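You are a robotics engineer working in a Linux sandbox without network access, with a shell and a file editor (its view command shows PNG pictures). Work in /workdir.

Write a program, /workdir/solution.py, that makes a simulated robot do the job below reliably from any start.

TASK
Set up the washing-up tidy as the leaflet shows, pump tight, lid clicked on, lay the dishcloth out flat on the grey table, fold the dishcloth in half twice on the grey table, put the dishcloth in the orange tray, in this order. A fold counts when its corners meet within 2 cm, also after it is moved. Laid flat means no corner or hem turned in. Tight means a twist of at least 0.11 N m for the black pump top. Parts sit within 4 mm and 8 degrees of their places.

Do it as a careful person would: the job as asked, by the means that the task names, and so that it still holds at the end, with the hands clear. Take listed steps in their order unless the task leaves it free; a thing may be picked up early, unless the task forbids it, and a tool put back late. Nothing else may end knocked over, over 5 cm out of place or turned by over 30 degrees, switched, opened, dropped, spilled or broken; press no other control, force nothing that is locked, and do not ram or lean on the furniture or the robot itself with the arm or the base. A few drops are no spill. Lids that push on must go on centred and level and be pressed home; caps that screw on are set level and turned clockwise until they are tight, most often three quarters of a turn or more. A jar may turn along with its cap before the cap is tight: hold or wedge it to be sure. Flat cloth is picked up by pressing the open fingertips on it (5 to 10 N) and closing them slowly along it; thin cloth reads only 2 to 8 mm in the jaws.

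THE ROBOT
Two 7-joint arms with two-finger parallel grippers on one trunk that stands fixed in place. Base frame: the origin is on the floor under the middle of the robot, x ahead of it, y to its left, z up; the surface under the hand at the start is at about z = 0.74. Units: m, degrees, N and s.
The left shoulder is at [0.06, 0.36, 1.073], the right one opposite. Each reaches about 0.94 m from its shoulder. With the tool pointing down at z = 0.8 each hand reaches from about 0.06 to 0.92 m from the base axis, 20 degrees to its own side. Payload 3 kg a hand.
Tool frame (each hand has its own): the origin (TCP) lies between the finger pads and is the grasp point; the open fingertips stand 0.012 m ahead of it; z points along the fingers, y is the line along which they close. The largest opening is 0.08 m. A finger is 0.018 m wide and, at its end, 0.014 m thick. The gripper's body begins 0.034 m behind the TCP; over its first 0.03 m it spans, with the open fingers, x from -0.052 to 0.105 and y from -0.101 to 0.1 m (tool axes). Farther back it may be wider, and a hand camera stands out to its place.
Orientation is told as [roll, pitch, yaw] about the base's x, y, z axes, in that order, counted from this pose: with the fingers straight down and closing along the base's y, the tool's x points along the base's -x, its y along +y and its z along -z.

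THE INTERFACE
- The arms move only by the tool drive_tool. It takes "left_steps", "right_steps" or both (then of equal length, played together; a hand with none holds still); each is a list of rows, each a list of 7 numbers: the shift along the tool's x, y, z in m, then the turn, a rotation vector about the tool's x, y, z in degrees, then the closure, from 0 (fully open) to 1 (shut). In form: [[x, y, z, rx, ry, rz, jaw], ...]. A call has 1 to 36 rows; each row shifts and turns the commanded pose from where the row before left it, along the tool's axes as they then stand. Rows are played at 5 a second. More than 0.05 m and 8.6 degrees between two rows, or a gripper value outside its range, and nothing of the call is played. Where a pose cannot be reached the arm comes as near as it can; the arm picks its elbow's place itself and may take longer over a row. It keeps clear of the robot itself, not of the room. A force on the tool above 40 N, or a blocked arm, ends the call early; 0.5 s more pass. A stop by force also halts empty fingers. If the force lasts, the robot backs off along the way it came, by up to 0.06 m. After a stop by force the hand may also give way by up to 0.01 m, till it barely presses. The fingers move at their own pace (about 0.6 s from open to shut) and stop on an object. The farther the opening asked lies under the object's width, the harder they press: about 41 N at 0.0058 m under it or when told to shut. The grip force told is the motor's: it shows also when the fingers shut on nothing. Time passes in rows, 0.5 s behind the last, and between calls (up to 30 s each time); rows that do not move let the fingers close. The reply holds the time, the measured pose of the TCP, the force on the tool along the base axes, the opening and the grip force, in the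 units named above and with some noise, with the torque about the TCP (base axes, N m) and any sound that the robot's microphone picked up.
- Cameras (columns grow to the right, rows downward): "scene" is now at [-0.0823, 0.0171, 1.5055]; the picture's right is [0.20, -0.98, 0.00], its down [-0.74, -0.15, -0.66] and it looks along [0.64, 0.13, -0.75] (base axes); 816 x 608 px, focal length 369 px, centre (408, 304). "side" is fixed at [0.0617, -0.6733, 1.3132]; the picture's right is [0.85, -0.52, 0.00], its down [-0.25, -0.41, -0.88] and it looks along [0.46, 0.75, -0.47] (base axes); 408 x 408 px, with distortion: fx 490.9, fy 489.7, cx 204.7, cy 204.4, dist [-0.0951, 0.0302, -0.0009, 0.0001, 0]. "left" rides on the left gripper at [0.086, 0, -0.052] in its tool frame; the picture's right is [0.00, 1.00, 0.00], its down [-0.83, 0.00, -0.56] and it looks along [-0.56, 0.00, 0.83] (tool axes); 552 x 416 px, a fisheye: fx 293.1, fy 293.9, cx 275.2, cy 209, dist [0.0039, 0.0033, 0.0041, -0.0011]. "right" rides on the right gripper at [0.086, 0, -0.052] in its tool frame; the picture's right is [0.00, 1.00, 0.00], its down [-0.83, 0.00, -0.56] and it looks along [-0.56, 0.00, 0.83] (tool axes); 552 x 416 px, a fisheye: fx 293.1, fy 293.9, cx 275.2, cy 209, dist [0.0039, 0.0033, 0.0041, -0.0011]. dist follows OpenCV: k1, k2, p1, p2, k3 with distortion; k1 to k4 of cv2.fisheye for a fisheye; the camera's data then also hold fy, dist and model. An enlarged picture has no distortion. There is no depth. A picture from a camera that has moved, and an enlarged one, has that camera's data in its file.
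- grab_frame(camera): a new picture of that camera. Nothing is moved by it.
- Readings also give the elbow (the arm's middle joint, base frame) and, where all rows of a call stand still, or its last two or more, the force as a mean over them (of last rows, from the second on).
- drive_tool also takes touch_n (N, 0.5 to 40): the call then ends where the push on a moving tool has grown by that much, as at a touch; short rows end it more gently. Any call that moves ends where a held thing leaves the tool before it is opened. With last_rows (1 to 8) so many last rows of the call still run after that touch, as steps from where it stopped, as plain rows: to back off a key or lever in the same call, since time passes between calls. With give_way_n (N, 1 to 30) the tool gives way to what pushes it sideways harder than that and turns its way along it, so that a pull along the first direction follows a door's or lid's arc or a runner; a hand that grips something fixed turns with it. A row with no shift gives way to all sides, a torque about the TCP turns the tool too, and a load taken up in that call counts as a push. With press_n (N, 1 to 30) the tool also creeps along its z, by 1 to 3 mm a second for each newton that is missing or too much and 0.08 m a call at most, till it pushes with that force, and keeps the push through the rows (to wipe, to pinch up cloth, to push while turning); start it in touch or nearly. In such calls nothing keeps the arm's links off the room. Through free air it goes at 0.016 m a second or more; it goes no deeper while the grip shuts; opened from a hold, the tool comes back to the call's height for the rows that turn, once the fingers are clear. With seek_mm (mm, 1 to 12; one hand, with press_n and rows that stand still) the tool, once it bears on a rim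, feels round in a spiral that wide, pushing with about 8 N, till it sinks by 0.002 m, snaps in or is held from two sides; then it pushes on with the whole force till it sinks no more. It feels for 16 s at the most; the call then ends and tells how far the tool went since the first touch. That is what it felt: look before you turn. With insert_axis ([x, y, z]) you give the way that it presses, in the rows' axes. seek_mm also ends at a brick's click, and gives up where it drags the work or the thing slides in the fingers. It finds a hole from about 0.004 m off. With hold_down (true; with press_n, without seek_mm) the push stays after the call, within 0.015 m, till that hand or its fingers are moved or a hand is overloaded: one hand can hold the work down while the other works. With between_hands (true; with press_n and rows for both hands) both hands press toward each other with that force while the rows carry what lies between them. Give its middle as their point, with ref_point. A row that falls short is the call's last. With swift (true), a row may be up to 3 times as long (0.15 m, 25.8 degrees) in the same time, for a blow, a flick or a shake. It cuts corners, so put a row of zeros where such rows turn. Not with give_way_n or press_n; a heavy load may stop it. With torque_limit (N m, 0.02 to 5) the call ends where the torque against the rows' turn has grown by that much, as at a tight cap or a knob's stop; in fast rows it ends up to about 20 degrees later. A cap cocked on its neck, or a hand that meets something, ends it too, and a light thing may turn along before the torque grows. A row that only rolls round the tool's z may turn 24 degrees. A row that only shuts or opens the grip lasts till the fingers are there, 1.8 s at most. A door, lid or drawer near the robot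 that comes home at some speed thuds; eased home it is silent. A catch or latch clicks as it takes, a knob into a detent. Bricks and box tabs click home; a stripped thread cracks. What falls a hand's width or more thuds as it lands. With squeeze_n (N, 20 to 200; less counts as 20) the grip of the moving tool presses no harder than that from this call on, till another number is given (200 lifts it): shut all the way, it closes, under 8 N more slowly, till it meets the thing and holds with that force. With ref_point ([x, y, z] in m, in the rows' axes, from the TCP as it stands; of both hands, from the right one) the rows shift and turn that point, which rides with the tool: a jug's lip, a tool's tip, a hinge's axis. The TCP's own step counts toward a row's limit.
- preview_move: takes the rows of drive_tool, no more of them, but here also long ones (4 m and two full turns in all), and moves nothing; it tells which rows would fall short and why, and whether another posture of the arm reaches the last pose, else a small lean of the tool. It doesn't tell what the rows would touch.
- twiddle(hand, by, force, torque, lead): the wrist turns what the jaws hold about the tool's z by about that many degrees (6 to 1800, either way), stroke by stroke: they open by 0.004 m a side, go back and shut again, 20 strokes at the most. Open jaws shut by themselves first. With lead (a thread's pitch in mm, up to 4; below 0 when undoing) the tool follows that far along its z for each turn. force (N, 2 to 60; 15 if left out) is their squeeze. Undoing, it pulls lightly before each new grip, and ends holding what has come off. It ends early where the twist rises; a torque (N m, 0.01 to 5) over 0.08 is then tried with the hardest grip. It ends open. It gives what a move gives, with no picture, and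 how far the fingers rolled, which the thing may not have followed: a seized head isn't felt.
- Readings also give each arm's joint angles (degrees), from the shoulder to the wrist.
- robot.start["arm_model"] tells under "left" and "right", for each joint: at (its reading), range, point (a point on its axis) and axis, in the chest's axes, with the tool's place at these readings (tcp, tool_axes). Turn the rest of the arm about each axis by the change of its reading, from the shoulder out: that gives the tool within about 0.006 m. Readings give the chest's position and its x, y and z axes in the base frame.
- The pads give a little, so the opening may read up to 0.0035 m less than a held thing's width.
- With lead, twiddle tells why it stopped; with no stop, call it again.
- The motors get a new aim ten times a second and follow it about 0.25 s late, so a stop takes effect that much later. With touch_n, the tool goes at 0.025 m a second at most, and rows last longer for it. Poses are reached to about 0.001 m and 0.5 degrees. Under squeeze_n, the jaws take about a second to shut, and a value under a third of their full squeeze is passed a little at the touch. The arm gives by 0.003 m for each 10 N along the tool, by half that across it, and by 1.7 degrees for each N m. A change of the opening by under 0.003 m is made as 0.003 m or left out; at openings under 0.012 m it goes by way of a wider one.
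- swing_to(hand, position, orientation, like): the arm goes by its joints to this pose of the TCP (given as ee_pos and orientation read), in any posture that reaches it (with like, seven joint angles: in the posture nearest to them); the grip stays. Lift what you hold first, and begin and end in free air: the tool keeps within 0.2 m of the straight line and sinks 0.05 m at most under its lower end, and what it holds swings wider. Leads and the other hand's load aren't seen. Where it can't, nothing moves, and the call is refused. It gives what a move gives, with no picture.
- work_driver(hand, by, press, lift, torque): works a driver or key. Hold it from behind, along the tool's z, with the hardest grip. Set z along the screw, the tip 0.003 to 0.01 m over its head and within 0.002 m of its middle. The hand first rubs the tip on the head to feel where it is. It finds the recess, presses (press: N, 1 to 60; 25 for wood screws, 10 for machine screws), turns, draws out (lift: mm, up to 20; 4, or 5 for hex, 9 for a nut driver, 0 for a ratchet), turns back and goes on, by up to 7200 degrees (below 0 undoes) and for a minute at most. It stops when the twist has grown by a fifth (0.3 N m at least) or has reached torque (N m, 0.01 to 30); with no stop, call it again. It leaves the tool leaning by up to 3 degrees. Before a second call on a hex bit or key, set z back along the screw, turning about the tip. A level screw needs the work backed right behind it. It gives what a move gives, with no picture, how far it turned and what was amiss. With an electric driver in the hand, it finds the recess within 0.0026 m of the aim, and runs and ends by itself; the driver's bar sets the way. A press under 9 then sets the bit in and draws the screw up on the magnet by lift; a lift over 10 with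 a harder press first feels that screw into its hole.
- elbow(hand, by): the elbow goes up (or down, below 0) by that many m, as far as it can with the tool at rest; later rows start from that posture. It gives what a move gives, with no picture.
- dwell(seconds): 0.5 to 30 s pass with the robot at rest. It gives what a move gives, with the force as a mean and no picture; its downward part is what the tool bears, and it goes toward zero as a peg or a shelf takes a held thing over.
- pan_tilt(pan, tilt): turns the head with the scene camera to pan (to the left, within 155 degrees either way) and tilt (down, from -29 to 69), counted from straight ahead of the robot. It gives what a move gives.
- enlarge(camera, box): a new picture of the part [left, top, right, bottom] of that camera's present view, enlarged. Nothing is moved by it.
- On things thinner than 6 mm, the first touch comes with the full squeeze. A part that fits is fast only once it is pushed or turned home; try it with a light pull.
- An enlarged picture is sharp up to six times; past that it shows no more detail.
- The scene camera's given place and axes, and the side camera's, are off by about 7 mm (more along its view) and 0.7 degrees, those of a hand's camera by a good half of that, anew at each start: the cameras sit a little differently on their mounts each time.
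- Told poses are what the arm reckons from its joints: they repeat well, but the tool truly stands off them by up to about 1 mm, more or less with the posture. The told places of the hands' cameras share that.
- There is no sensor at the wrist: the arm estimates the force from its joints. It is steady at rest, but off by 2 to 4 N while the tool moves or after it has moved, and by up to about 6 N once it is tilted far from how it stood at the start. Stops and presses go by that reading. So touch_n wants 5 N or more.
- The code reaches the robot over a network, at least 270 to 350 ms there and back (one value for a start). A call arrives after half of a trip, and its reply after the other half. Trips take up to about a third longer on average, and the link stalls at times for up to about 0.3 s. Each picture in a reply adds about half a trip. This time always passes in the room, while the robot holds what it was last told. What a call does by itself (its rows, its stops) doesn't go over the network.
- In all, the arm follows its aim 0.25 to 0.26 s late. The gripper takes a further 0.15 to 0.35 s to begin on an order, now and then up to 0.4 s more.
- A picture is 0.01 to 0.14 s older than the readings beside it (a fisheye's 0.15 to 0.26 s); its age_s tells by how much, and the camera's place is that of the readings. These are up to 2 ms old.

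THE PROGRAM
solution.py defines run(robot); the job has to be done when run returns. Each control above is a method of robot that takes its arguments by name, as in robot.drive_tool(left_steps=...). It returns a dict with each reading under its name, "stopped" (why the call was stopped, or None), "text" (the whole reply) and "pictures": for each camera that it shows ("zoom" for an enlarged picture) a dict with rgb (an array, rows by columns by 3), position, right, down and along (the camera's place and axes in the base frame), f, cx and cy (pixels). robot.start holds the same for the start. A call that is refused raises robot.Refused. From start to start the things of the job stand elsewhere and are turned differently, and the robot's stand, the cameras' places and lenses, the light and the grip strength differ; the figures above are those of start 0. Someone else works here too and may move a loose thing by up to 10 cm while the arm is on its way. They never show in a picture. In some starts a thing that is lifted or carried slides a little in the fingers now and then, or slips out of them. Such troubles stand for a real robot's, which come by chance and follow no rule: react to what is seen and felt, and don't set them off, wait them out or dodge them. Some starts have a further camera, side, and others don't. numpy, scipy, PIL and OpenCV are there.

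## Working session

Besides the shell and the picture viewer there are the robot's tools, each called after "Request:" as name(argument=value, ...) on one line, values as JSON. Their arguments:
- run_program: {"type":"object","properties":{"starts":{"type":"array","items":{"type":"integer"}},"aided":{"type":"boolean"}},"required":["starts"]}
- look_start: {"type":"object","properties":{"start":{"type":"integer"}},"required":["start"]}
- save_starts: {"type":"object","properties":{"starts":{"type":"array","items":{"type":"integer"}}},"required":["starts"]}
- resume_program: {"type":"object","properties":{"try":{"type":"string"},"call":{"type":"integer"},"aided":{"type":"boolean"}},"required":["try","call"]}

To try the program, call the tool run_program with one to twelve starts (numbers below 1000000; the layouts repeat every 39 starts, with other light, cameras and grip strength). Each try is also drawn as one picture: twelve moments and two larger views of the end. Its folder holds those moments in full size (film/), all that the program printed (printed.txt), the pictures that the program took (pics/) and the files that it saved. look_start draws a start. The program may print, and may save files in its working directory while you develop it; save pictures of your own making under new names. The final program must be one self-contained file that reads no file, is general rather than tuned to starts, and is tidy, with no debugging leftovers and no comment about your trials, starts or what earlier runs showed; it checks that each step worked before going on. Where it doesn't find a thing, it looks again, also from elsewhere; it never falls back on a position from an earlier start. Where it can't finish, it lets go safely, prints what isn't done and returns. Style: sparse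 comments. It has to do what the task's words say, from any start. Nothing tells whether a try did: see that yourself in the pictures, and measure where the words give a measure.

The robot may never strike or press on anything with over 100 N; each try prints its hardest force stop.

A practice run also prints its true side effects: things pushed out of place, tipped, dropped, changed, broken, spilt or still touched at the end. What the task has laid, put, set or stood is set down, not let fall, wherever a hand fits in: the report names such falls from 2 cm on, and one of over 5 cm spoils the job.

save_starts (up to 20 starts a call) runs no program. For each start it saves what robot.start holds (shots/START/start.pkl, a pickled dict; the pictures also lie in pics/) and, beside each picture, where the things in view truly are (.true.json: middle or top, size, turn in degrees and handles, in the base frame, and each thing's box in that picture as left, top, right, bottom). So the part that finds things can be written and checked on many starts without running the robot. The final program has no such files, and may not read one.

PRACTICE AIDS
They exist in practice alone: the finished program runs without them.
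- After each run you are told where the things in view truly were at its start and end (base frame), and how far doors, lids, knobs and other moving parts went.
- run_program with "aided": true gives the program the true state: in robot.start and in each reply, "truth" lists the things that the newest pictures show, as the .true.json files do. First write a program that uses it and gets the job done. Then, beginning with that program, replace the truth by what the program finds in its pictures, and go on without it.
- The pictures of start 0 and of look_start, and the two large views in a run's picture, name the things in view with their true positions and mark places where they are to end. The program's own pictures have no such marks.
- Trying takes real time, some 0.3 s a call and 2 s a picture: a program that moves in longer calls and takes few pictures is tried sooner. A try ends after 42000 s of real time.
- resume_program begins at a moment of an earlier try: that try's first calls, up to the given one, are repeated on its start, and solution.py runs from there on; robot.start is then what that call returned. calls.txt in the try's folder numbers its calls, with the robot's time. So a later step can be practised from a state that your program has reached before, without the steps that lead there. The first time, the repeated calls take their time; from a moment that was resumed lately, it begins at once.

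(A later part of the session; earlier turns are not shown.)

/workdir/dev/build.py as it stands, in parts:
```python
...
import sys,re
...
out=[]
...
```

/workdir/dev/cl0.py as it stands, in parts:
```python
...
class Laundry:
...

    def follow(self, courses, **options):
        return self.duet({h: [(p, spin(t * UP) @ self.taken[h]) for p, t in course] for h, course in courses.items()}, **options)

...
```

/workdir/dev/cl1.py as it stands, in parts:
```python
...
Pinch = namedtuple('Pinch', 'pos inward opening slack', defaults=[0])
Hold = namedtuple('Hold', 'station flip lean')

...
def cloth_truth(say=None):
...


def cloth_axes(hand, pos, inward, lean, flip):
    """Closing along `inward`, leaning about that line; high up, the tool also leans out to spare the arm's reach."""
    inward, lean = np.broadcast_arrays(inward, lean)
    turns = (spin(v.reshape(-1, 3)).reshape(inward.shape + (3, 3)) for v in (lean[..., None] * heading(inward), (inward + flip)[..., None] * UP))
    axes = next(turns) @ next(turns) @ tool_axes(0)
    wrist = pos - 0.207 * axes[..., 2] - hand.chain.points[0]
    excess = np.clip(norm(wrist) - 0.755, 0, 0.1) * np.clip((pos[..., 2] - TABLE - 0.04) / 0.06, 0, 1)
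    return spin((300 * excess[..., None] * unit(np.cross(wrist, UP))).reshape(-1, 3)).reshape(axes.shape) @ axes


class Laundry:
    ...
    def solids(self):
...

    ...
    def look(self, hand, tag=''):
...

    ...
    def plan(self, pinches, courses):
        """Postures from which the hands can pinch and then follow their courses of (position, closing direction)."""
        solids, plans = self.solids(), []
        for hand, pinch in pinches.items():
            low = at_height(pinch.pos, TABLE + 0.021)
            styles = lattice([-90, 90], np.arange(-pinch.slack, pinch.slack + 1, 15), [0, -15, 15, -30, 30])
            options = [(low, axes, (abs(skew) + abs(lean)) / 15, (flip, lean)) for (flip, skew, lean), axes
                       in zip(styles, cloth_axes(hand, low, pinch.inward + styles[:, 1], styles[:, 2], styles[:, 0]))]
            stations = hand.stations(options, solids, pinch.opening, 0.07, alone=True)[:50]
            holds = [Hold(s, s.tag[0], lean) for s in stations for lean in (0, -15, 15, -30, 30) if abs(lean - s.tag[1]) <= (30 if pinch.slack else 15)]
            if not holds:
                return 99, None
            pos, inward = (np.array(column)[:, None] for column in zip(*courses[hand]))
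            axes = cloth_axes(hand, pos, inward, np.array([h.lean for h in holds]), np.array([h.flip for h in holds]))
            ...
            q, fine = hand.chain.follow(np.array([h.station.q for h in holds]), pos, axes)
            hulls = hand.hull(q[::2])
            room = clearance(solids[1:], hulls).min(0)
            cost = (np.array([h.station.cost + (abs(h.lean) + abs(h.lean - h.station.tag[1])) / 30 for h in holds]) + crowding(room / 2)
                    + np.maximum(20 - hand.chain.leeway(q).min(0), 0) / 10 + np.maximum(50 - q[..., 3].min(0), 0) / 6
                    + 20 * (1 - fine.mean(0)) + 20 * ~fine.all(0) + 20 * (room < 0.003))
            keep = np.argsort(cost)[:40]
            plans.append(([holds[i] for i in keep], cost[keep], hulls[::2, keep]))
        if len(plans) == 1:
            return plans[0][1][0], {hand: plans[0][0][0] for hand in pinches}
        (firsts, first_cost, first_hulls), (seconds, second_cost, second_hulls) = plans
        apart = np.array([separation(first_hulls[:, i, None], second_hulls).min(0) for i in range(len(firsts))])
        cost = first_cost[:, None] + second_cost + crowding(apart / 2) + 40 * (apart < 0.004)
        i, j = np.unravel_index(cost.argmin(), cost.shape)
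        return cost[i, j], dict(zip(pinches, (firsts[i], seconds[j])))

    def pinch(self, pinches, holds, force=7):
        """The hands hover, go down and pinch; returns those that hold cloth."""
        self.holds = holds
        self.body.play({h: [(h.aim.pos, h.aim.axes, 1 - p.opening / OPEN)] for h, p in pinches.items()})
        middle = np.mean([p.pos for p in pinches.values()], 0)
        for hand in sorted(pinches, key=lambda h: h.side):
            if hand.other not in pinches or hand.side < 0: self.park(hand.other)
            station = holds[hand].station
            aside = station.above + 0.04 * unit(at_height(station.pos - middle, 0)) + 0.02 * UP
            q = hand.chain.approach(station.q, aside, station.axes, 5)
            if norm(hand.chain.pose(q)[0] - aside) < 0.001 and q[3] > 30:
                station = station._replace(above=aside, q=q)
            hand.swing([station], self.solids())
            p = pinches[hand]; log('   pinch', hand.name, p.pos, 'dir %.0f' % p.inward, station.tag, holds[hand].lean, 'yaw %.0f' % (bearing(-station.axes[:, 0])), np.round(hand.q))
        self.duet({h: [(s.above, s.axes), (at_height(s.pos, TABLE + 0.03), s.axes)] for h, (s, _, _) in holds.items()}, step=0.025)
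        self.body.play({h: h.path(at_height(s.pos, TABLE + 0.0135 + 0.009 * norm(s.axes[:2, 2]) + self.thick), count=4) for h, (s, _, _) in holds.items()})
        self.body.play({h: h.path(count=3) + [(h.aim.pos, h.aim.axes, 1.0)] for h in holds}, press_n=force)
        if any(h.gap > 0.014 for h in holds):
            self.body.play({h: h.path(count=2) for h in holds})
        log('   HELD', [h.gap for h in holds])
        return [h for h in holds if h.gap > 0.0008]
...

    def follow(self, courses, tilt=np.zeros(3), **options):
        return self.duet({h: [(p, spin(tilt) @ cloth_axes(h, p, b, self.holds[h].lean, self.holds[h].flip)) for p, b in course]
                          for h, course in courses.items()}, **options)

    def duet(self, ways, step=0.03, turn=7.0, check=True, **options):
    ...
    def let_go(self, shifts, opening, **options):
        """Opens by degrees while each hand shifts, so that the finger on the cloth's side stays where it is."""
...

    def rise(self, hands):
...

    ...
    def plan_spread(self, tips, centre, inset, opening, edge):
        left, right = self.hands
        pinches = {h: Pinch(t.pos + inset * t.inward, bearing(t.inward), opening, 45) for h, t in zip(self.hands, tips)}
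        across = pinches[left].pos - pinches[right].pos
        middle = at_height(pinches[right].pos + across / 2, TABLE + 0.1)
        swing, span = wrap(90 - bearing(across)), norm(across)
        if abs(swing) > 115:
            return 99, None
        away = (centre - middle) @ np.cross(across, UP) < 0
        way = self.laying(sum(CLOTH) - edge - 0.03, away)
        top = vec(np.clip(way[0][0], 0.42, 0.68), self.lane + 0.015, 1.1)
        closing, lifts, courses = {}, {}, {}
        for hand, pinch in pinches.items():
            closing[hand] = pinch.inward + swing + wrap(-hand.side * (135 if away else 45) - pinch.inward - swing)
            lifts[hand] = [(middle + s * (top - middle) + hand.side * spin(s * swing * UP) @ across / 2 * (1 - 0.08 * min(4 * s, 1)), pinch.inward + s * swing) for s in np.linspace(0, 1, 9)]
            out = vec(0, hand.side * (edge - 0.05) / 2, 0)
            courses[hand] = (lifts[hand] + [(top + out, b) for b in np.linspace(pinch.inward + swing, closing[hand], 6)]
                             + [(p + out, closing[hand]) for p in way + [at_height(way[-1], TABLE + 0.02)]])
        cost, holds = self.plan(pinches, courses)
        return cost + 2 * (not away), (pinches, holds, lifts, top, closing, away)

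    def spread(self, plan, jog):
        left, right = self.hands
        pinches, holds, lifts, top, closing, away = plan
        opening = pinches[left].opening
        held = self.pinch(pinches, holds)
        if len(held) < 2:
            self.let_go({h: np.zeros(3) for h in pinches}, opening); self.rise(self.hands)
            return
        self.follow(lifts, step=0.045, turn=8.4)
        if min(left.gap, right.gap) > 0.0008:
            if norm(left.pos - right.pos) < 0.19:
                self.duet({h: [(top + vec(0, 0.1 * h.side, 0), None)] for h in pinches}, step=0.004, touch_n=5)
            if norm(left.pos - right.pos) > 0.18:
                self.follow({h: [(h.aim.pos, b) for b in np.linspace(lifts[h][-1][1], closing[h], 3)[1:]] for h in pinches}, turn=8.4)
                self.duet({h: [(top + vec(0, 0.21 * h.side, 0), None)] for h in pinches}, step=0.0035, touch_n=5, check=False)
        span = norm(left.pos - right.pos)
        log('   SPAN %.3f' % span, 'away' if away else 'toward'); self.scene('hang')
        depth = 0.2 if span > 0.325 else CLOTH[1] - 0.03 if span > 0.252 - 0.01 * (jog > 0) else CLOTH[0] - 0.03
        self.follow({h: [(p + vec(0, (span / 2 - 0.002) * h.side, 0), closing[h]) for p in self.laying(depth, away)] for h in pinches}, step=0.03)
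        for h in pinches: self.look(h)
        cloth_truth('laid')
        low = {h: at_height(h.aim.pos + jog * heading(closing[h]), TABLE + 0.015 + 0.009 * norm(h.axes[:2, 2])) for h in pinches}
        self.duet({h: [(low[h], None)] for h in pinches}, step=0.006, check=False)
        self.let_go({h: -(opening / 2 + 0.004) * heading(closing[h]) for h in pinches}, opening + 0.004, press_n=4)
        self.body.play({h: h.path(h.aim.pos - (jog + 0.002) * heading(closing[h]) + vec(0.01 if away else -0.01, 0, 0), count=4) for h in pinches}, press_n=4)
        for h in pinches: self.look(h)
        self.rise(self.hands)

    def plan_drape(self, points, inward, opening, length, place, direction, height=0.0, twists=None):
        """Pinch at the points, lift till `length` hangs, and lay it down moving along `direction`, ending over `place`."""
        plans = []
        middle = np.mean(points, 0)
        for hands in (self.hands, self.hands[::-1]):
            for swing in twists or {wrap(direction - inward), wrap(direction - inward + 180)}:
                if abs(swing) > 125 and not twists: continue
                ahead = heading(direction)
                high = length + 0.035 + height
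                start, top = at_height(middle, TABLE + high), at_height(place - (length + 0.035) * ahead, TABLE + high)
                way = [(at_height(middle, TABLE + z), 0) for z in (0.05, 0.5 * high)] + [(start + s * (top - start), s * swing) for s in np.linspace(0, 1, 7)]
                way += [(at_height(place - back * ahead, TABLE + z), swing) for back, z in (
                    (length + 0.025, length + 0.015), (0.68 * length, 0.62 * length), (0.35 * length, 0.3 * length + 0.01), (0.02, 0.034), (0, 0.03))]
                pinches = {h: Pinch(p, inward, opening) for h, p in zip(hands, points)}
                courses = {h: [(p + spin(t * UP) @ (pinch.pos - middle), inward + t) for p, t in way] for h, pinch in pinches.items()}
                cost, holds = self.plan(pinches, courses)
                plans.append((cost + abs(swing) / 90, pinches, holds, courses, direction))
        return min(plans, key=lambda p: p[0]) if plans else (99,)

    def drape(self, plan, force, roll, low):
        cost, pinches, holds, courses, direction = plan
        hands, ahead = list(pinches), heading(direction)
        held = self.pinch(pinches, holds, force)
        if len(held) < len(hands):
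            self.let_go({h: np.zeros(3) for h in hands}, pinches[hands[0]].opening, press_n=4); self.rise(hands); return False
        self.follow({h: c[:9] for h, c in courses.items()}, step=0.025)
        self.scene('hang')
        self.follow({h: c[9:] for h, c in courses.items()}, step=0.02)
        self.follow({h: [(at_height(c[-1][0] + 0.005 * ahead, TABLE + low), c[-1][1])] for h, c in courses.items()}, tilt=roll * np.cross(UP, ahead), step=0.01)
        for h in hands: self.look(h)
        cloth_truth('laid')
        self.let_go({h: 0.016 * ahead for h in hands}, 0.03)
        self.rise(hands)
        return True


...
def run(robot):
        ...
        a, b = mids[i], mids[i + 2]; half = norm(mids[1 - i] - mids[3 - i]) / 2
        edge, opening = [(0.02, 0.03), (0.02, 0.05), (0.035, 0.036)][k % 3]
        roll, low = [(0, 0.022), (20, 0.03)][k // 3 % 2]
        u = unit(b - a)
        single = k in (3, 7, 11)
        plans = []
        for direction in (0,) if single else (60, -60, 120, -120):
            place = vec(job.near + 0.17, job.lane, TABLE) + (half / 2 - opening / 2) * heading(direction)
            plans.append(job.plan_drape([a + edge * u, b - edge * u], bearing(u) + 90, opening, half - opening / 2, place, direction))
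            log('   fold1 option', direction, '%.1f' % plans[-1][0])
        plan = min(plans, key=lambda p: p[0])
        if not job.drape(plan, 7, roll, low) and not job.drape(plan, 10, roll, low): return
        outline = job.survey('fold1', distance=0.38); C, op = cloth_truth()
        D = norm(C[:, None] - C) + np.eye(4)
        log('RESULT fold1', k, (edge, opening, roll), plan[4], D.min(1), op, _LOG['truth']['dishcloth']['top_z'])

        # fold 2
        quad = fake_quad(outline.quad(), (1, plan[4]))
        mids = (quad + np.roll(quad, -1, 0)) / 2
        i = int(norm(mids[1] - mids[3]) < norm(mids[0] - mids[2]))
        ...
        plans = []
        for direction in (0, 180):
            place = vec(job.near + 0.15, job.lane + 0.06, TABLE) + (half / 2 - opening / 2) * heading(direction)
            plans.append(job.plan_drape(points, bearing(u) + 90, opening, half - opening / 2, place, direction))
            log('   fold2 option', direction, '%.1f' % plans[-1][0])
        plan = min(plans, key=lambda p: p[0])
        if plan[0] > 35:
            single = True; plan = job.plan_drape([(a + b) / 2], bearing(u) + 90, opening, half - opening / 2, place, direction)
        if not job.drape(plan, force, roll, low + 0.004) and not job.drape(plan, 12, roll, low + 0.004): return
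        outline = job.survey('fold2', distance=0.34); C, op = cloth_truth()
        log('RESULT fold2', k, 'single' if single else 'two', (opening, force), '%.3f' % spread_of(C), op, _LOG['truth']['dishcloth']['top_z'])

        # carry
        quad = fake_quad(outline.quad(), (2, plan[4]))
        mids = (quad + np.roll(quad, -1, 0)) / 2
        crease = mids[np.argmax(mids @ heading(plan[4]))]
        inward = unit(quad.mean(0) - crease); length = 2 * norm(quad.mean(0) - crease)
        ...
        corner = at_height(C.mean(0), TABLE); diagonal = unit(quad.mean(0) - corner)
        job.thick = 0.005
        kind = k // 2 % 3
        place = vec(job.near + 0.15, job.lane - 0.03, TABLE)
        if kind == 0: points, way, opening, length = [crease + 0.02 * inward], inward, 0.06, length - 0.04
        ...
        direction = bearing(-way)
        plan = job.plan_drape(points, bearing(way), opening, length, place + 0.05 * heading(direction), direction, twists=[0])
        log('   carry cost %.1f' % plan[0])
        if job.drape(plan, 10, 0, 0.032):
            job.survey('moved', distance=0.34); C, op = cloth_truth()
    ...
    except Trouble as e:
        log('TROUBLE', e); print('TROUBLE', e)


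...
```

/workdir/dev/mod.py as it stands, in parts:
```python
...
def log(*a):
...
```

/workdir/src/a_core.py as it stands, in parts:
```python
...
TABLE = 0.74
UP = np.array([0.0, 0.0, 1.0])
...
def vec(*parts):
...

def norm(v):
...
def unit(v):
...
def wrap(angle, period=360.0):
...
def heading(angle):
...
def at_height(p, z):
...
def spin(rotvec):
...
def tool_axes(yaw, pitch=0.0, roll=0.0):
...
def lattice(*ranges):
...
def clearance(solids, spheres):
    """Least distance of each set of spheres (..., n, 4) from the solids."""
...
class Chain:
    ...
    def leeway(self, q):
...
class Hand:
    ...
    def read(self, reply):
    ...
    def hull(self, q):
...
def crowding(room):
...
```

```bash
cd /workdir; python3 - <<'EOF'
import re
s=open('dev/cl1.py').read()
s=s.replace("Hold = namedtuple('Hold', 'station flip lean')","Hold = namedtuple('Hold', 'station flip skew lean end_lean')")
s=s.replace('''def cloth_axes(hand, pos, inward, lean, flip):
    """Closing along `inward`, leaning about that line; high up, the tool also leans out to spare the arm's reach."""
    inward, lean = np.broadcast_arrays(inward, lean)
''','''def cloth_axes(hand, style, pos, inward, share):
    """Closing along `inward`, leaning about that line; high up, the tool also leans out to spare the arm's reach."""
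    flip, skew, lean, end_lean = np.asarray(style, float).T
    inward, lean = np.broadcast_arrays(inward + (1 - share) * skew, lean + share * (end_lean - lean))
''')
a=s.index("            styles = lattice([-90, 90]"); b=s.index("        if len(plans) == 1:")
s=s[:a]+'''            styles = lattice([-90, 90], np.linspace(-pinch.slack, pinch.slack, 5 if pinch.slack else 1), [0, -15, 15, -30, 30], [0])
            options = [(low, axes, abs(style[1]) / 20 + abs(style[2]) / 15, tuple(style[:3])) for style, axes in zip(styles, cloth_axes(hand, styles, low, pinch.inward, 0))]
            stations = hand.stations(options, solids, pinch.opening, 0.07, alone=True, keep=len(options))
            stations = [s for i, s in enumerate(stations) if sum(s.tag == t.tag for t in stations[:i]) < 2]
            holds = [Hold(s, *s.tag, lean) for s in stations for lean in (0, -15, 15, -30, 30) if abs(lean - s.tag[2]) <= (30 if pinch.slack else 15)]
            if not holds:
                return 99, None
            pos, inward, share = (np.array(column)[:, None] for column in zip((low, pinch.inward, 0), *courses[hand]))
            axes = cloth_axes(hand, [h[1:] for h in holds], pos, inward, share)
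            q, fine = hand.chain.follow(np.array([h.station.q for h in holds]), np.broadcast_to(pos, axes.shape[:-1]), axes)
            cost = (np.array([h.station.cost + (abs(h.end_lean) + abs(h.end_lean - h.lean)) / 30 for h in holds])
                    + np.maximum(20 - hand.chain.leeway(q).min(0), 0) / 10 + np.maximum(50 - q[..., 3].min(0), 0) / 6
                    + 20 * (1 - fine.mean(0)) + 20 * ~fine.all(0))
            order = np.argsort(cost)
            keep = [i for n, i in enumerate(order) if sum(holds[i][1:4] == holds[j][1:4] for j in order[:n]) < (1 if pinch.slack else 4)][:36]
            hulls = hand.hull(q[::2, keep])
            room = clearance(solids[1:], hulls).min(0)
            plans.append(([holds[i] for i in keep], cost[keep] + crowding(room / 2) + 20 * (room < 0.003), hulls))
'''+s[b:]
s=s.replace("return plans[0][1][0], {hand: plans[0][0][0] for hand in pinches}","return plans[0][1].min(), {hand: plans[0][0][plans[0][1].argmin()] for hand in pinches}")
s=s.replace("station.tag, holds[hand].lean,","np.array(holds[hand][1:]),").replace("(s, _, _)","(s, *_)")
s=s.replace("cloth_axes(h, p, b, self.holds[h].lean, self.holds[h].flip)) for p, b in course]","cloth_axes(h, self.holds[h][1:], p, *rest)) for p, *rest in course]")
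a=s.index("        closing, lifts, courses = {}, {}, {}"); b=s.index("        cost, holds = self.plan(pinches, courses)\n        return cost + 2")
s=s[:a]+'''        closing, lifts, courses = {}, {}, {}
        for hand, pinch in pinches.items():
            turn = swing + wrap(-hand.side * (135 if away else 45) - pinch.inward - swing)
            closing[hand] = pinch.inward + turn
            arm = hand.side * unit(across) / 2
            lifts[hand] = [(middle - 0.03 * UP + arm * max(0.92 * span, 0.19), pinch.inward, 0)] + [
                (middle + s * (top - middle) + spin(s * swing * UP) @ arm * max(0.92 * span, 0.205), pinch.inward + s * turn, s) for s in np.linspace(0, 1, 9)[1:]]
            out = vec(0, hand.side * (edge - 0.05) / 2, 0)
            courses[hand] = lifts[hand] + [(p + out, closing[hand], 1) for p in [top, *way, at_height(way[-1], TABLE + 0.02)]]
'''+s[b:]
a=s.index("        self.follow(lifts, step=0.045, turn=8.4)"); b=s.index("        span = norm(left.pos - right.pos)\n        log('   SPAN")
s=s[:a]+'''        if norm(left.pos - right.pos) < 0.19 and self.follow({h: lift[:1] for h, lift in lifts.items()}, step=0.005, touch_n=7)['stopped']:
            log('   TOO SHORT'); self.let_go({h: np.zeros(3) for h in pinches}, opening); self.rise(self.hands)
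            return
        self.follow({h: lift[1:] for h, lift in lifts.items()}, step=0.048, turn=8.4)
        if min(left.gap, right.gap) > 0.0008:
            self.duet({h: [(top + vec(0, 0.21 * h.side, 0), None)] for h in pinches}, step=0.0035, touch_n=5, check=False)
'''+s[b:]
s=s.replace("h.side, 0), closing[h]) for p in self.laying","h.side, 0), closing[h], 1) for p in self.laying")
s=s.replace("inward + t) for p, t in way]","inward + t, min(n / 8, 1)) for n, (p, t) in enumerate(way)]")
s=s.replace("TABLE + low), c[-1][1])]","TABLE + low), *c[-1][1:])]")
open('dev/cl1.py','w').write(s)
EOF
python3 dev/build.py mod src/a_core.py src/b_room.py src/c_view.py dev/aided.py dev/cl1.py; cd dev/v; python3 ../t1.py 11 9 0 10 12 15 16 19 14 7 4 17 2>&1 | grep -v "^  #\|HELD\|RESULT\|fold. option\|cost 99\|pinch" | cut -c1-200 | paste -sd'|' | sed 's/=====/\n/g; s/  */ /g'
```

```text
 11| option [3, 2] score 3.88 cost 5.6| SPAN 0.240 away| option [0, 1] score 4.05 cost 7.0| SPAN 0.264 toward| WARN hands 0.008| carry cost 1.0|cpu 10.5 sim 163|
 9| option [3, 2] score 3.59 cost 6.8| WARN hands 0.009| SPAN 0.240 away| option [0, 1] score 4.05 cost 5.0| SPAN 0.249 toward| carry cost 0.9|cpu 7.8 sim 158|
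 0| option [3, 2] score 3.86 cost 5.6| SPAN 0.240 away| option [0, 1] score 4.05 cost 4.4| SPAN 0.264 toward| carry cost 5.1|cpu 11.9 sim 164|
 10| option [3, 2] score 3.45 cost 14.7| option [3, 1] score 0.52 cost 14.6| WARN hands 0.008| SPAN 0.240 toward| option [0, 1] score 4.05 cost 6.8| SPAN 0.249 toward| carry cost 6.5|cpu 6.3 sim 164|
 12| option [3, 2] score 3.11 cost 10.1| WARN hands 0.003| WARN hands 0.006| SPAN 0.240 away| option [0, 1] score 4.05 cost 5.1| SPAN 0.264 toward| WARN hands 0.007| WARN hands 0.005| WARN hands -0.025| carry cost 1.0|cpu 8.3 sim 160|
 15| option [3, 0] score 3.78 cost 12.4| option [3, 2] score 3.76 cost 5.5| SPAN 0.240 away| option [0, 1] score 4.05 cost 6.6| SPAN 0.249 toward| WARN hands 0.009| carry cost 1.0|cpu 10.3 sim 159|
 16| option [3, 2] score 3.91 cost 4.3| SPAN 0.240 away| option [0, 1] score 4.05 cost 4.4| SPAN 0.264 toward| carry cost 1.0|cpu 8.5 sim 154|
 19| option [3, 1] score 0.41 cost 15.1| SPAN 0.240 toward| option [3, 0] score 3.66 cost 5.7| option [0, 3] score 3.66 cost 6.4| SPAN 0.290 toward| carry cost 0.9|cpu 5.3 sim 161|
 14| option [3, 0] score 3.78 cost 11.0| SPAN 0.240 toward| option [1, 2] score 4.16 cost 5.0| SPAN 0.308 toward| carry cost 5.1|cpu 8.9 sim 167|
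 7| option [3, 2] score 3.56 cost 13.6| option [3, 1] score 1.21 cost 14.0| WARN hands 0.003| WARN hands 0.009| SPAN 0.240 away| option [0, 1] score 4.05 cost 5.6| SPAN 0.249 toward| WARN hands 0.004| WARN hands 0.006| carry cost 6.3|cpu 11.8 sim 168|
 4| option [3, 2] score 3.56 cost 5.5| WARN hands 0.008| WARN hands 0.009| SPAN 0.240 away| option [0, 1] score 4.05 cost 4.5| SPAN 0.264 toward| WARN hands -0.016| carry cost 1.0|cpu 10.2 sim 160|
 17| option [3, 2] score 3.75 cost 6.5| SPAN 0.240 away| option [0, 1] score 4.05 cost 9.8| SPAN 0.249 toward| carry cost 1.2|cpu 5.8 sim 160
```

```bash
cd /workdir; python3 - <<'EOF'
s=open('dev/cl1.py').read()
s=s.replace("def cloth_axes(hand, style, pos, inward, share):","def cloth_axes(hand, style, pos, inward, share=1, tilt=0):")
a=s.index("    inward, lean = np.broadcast_arrays(inward + (1 - share)"); b=s.index("    wrist = pos - 0.207 * axes[..., 2] - hand.chain.points[0]\n    excess")
s=s[:a]+'''    inward, lean, tilt = np.broadcast_arrays(inward + (1 - share) * skew, lean + share * (end_lean - lean), tilt)
    axes = spins(lean[..., None] * heading(inward)) @ spins(tilt[..., None] * heading(inward + 90)) @ spins((inward + flip)[..., None] * UP) @ tool_axes(0)
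'''+s[b:]
s=s.replace("return spin((300 * excess[..., None] * unit(np.cross(wrist, UP))).reshape(-1, 3)).reshape(axes.shape) @ axes","return spins(300 * excess[..., None] * unit(np.cross(wrist, UP))) @ axes")
s=s.replace("def cloth_axes(","def spins(v):\n    return spin(v.reshape(-1, 3)).reshape(v.shape + (3,))\n\n\ndef cloth_axes(")
s=s.replace("Hold = namedtuple(","Stop = namedtuple('Stop', 'pos inward share tilt', defaults=[1, 0])\nHold = namedtuple(")
s=s.replace("pos, inward, share = (np.array(column)[:, None] for column in zip((low, pinch.inward, 0), *courses[hand]))","pos, *rest = (np.array(column)[:, None] for column in zip(Stop(low, pinch.inward, 0), *(Stop(*c) for c in courses[hand])))")
s=s.replace("[h[1:] for h in holds], pos, inward, share)","[h[1:] for h in holds], pos, *rest)")
s=s.replace("hulls = hand.hull(q[::2, keep])","hulls = hand.hull(q[np.r_[0:len(q) - 1:2, -1]][:, keep])")
s=s.replace("def follow(self, courses, tilt=np.zeros(3), **options):","def follow(self, courses, **options):").replace("(p, spin(tilt) @ cloth_axes(","(p, cloth_axes(")
s=s.replace("direction, height=0.0, twists=None):","direction, roll, low, height=0.0, twists=None):")
s=s.replace("(0.02, 0.034), (0, 0.03))]","(0.025, 0.036), (0, low))]")
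s=s.replace("inward + t, min(n / 8, 1)) for n, (p, t) in enumerate(way)]","inward + t, min(n / 8, 1), max(n - 11, 0) / 2 * roll * (heading(inward + t) @ ahead))\n                               for n, (p, t) in enumerate(way)]")
s=s.replace("def drape(self, plan, force, roll, low):","def drape(self, plan, force):")
a=s.index("        self.follow({h: [(at_height(c[-1][0] + 0.005"); b=s.index("        for h in hands: self.look(h)\n        cloth_truth('laid')\n        self.let_go({h: 0.016")
s=s[:a]+s[b:]
s=s.replace("half - opening / 2, place, direction))\n            log('   fold1","half - opening / 2, place, direction, roll, low))\n            log('   fold1")
s=s.replace("half - opening / 2, place, direction))\n            log('   fold2","half - opening / 2, place, direction, roll, low + 0.004))\n            log('   fold2")
s=s.replace("half - opening / 2, place, direction)\n","half - opening / 2, place, direction, roll, low + 0.004)\n")
s=s.replace("job.drape(plan, 7, roll, low) and not job.drape(plan, 10, roll, low)","job.drape(plan, 7) and not job.drape(plan, 10)")
s=s.replace("job.drape(plan, force, roll, low + 0.004) and not job.drape(plan, 12, roll, low + 0.004)","job.drape(plan, force) and not job.drape(plan, 12)")
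s=s.replace("direction, twists=[0])","direction, 0, 0.032, twists=[0])").replace("job.drape(plan, 10, 0, 0.032)","job.drape(plan, 10)")
open('dev/cl1.py','w').write(s)
EOF
python3 dev/build.py mod src/a_core.py src/b_room.py src/c_view.py dev/aided.py dev/cl1.py; cd dev/v; python3 ../t1.py 12 10 4 7 2>&1 | grep -v "^  #\|HELD\|RESULT\|cost 99\|pinch" | cut -c1-200 | paste -sd'|' | sed 's/=====/\n/g; s/  */ /g'
```

```text
 12| option [3, 2] score 3.11 cost 10.4| WARN hands 0.003| WARN hands 0.006| SPAN 0.240 away| option [0, 1] score 4.05 cost 5.1| SPAN 0.264 toward| fold1 option 60 5.5| fold1 option -60 8.6| fold1 option 120 3.1| fold1 option -120 3.4| fold2 option 0 5.7| fold2 option 180 4.9| carry cost 0.9|cpu 7.2 sim 155|
 10| option [3, 2] score 3.45 cost 14.7| option [3, 1] score 0.52 cost 14.6| WARN hands 0.008| SPAN 0.240 toward| option [0, 1] score 4.05 cost 6.8| SPAN 0.249 toward| fold1 option 0 2.9| fold2 option 0 2.1| fold2 option 180 2.1| carry cost 5.4|cpu 5.3 sim 161|
 4| option [3, 2] score 3.56 cost 5.5| WARN hands 0.008| WARN hands 0.009| SPAN 0.240 away| option [0, 1] score 4.05 cost 4.5| SPAN 0.264 toward| fold1 option 60 6.2| fold1 option -60 3.5| fold1 option 120 3.3| fold1 option -120 3.7| fold2 option 0 4.9| fold2 option 180 4.9| carry cost 0.9|cpu 7.8 sim 155|
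 7| option [3, 2] score 3.56 cost 13.6| option [3, 1] score 1.21 cost 14.1| WARN hands 0.003| WARN hands 0.009| SPAN 0.240 away| option [0, 1] score 4.05 cost 5.6| SPAN 0.249 toward| fold1 option 60 3.6| fold1 option -60 3.1| fold1 option 120 3.3| fold1 option -120 3.6| fold2 option 0 4.6| fold2 option 180 4.4| WARN hands 0.004| WARN hands 0.006| carry cost 6.3|cpu 9.0 sim 164
```

```bash
cd /workdir; python3 dev/build.py src/a_core.py src/b_room.py src/c_view.py dev/aided.py dev/cl1.py
```

```text
(no output)
```

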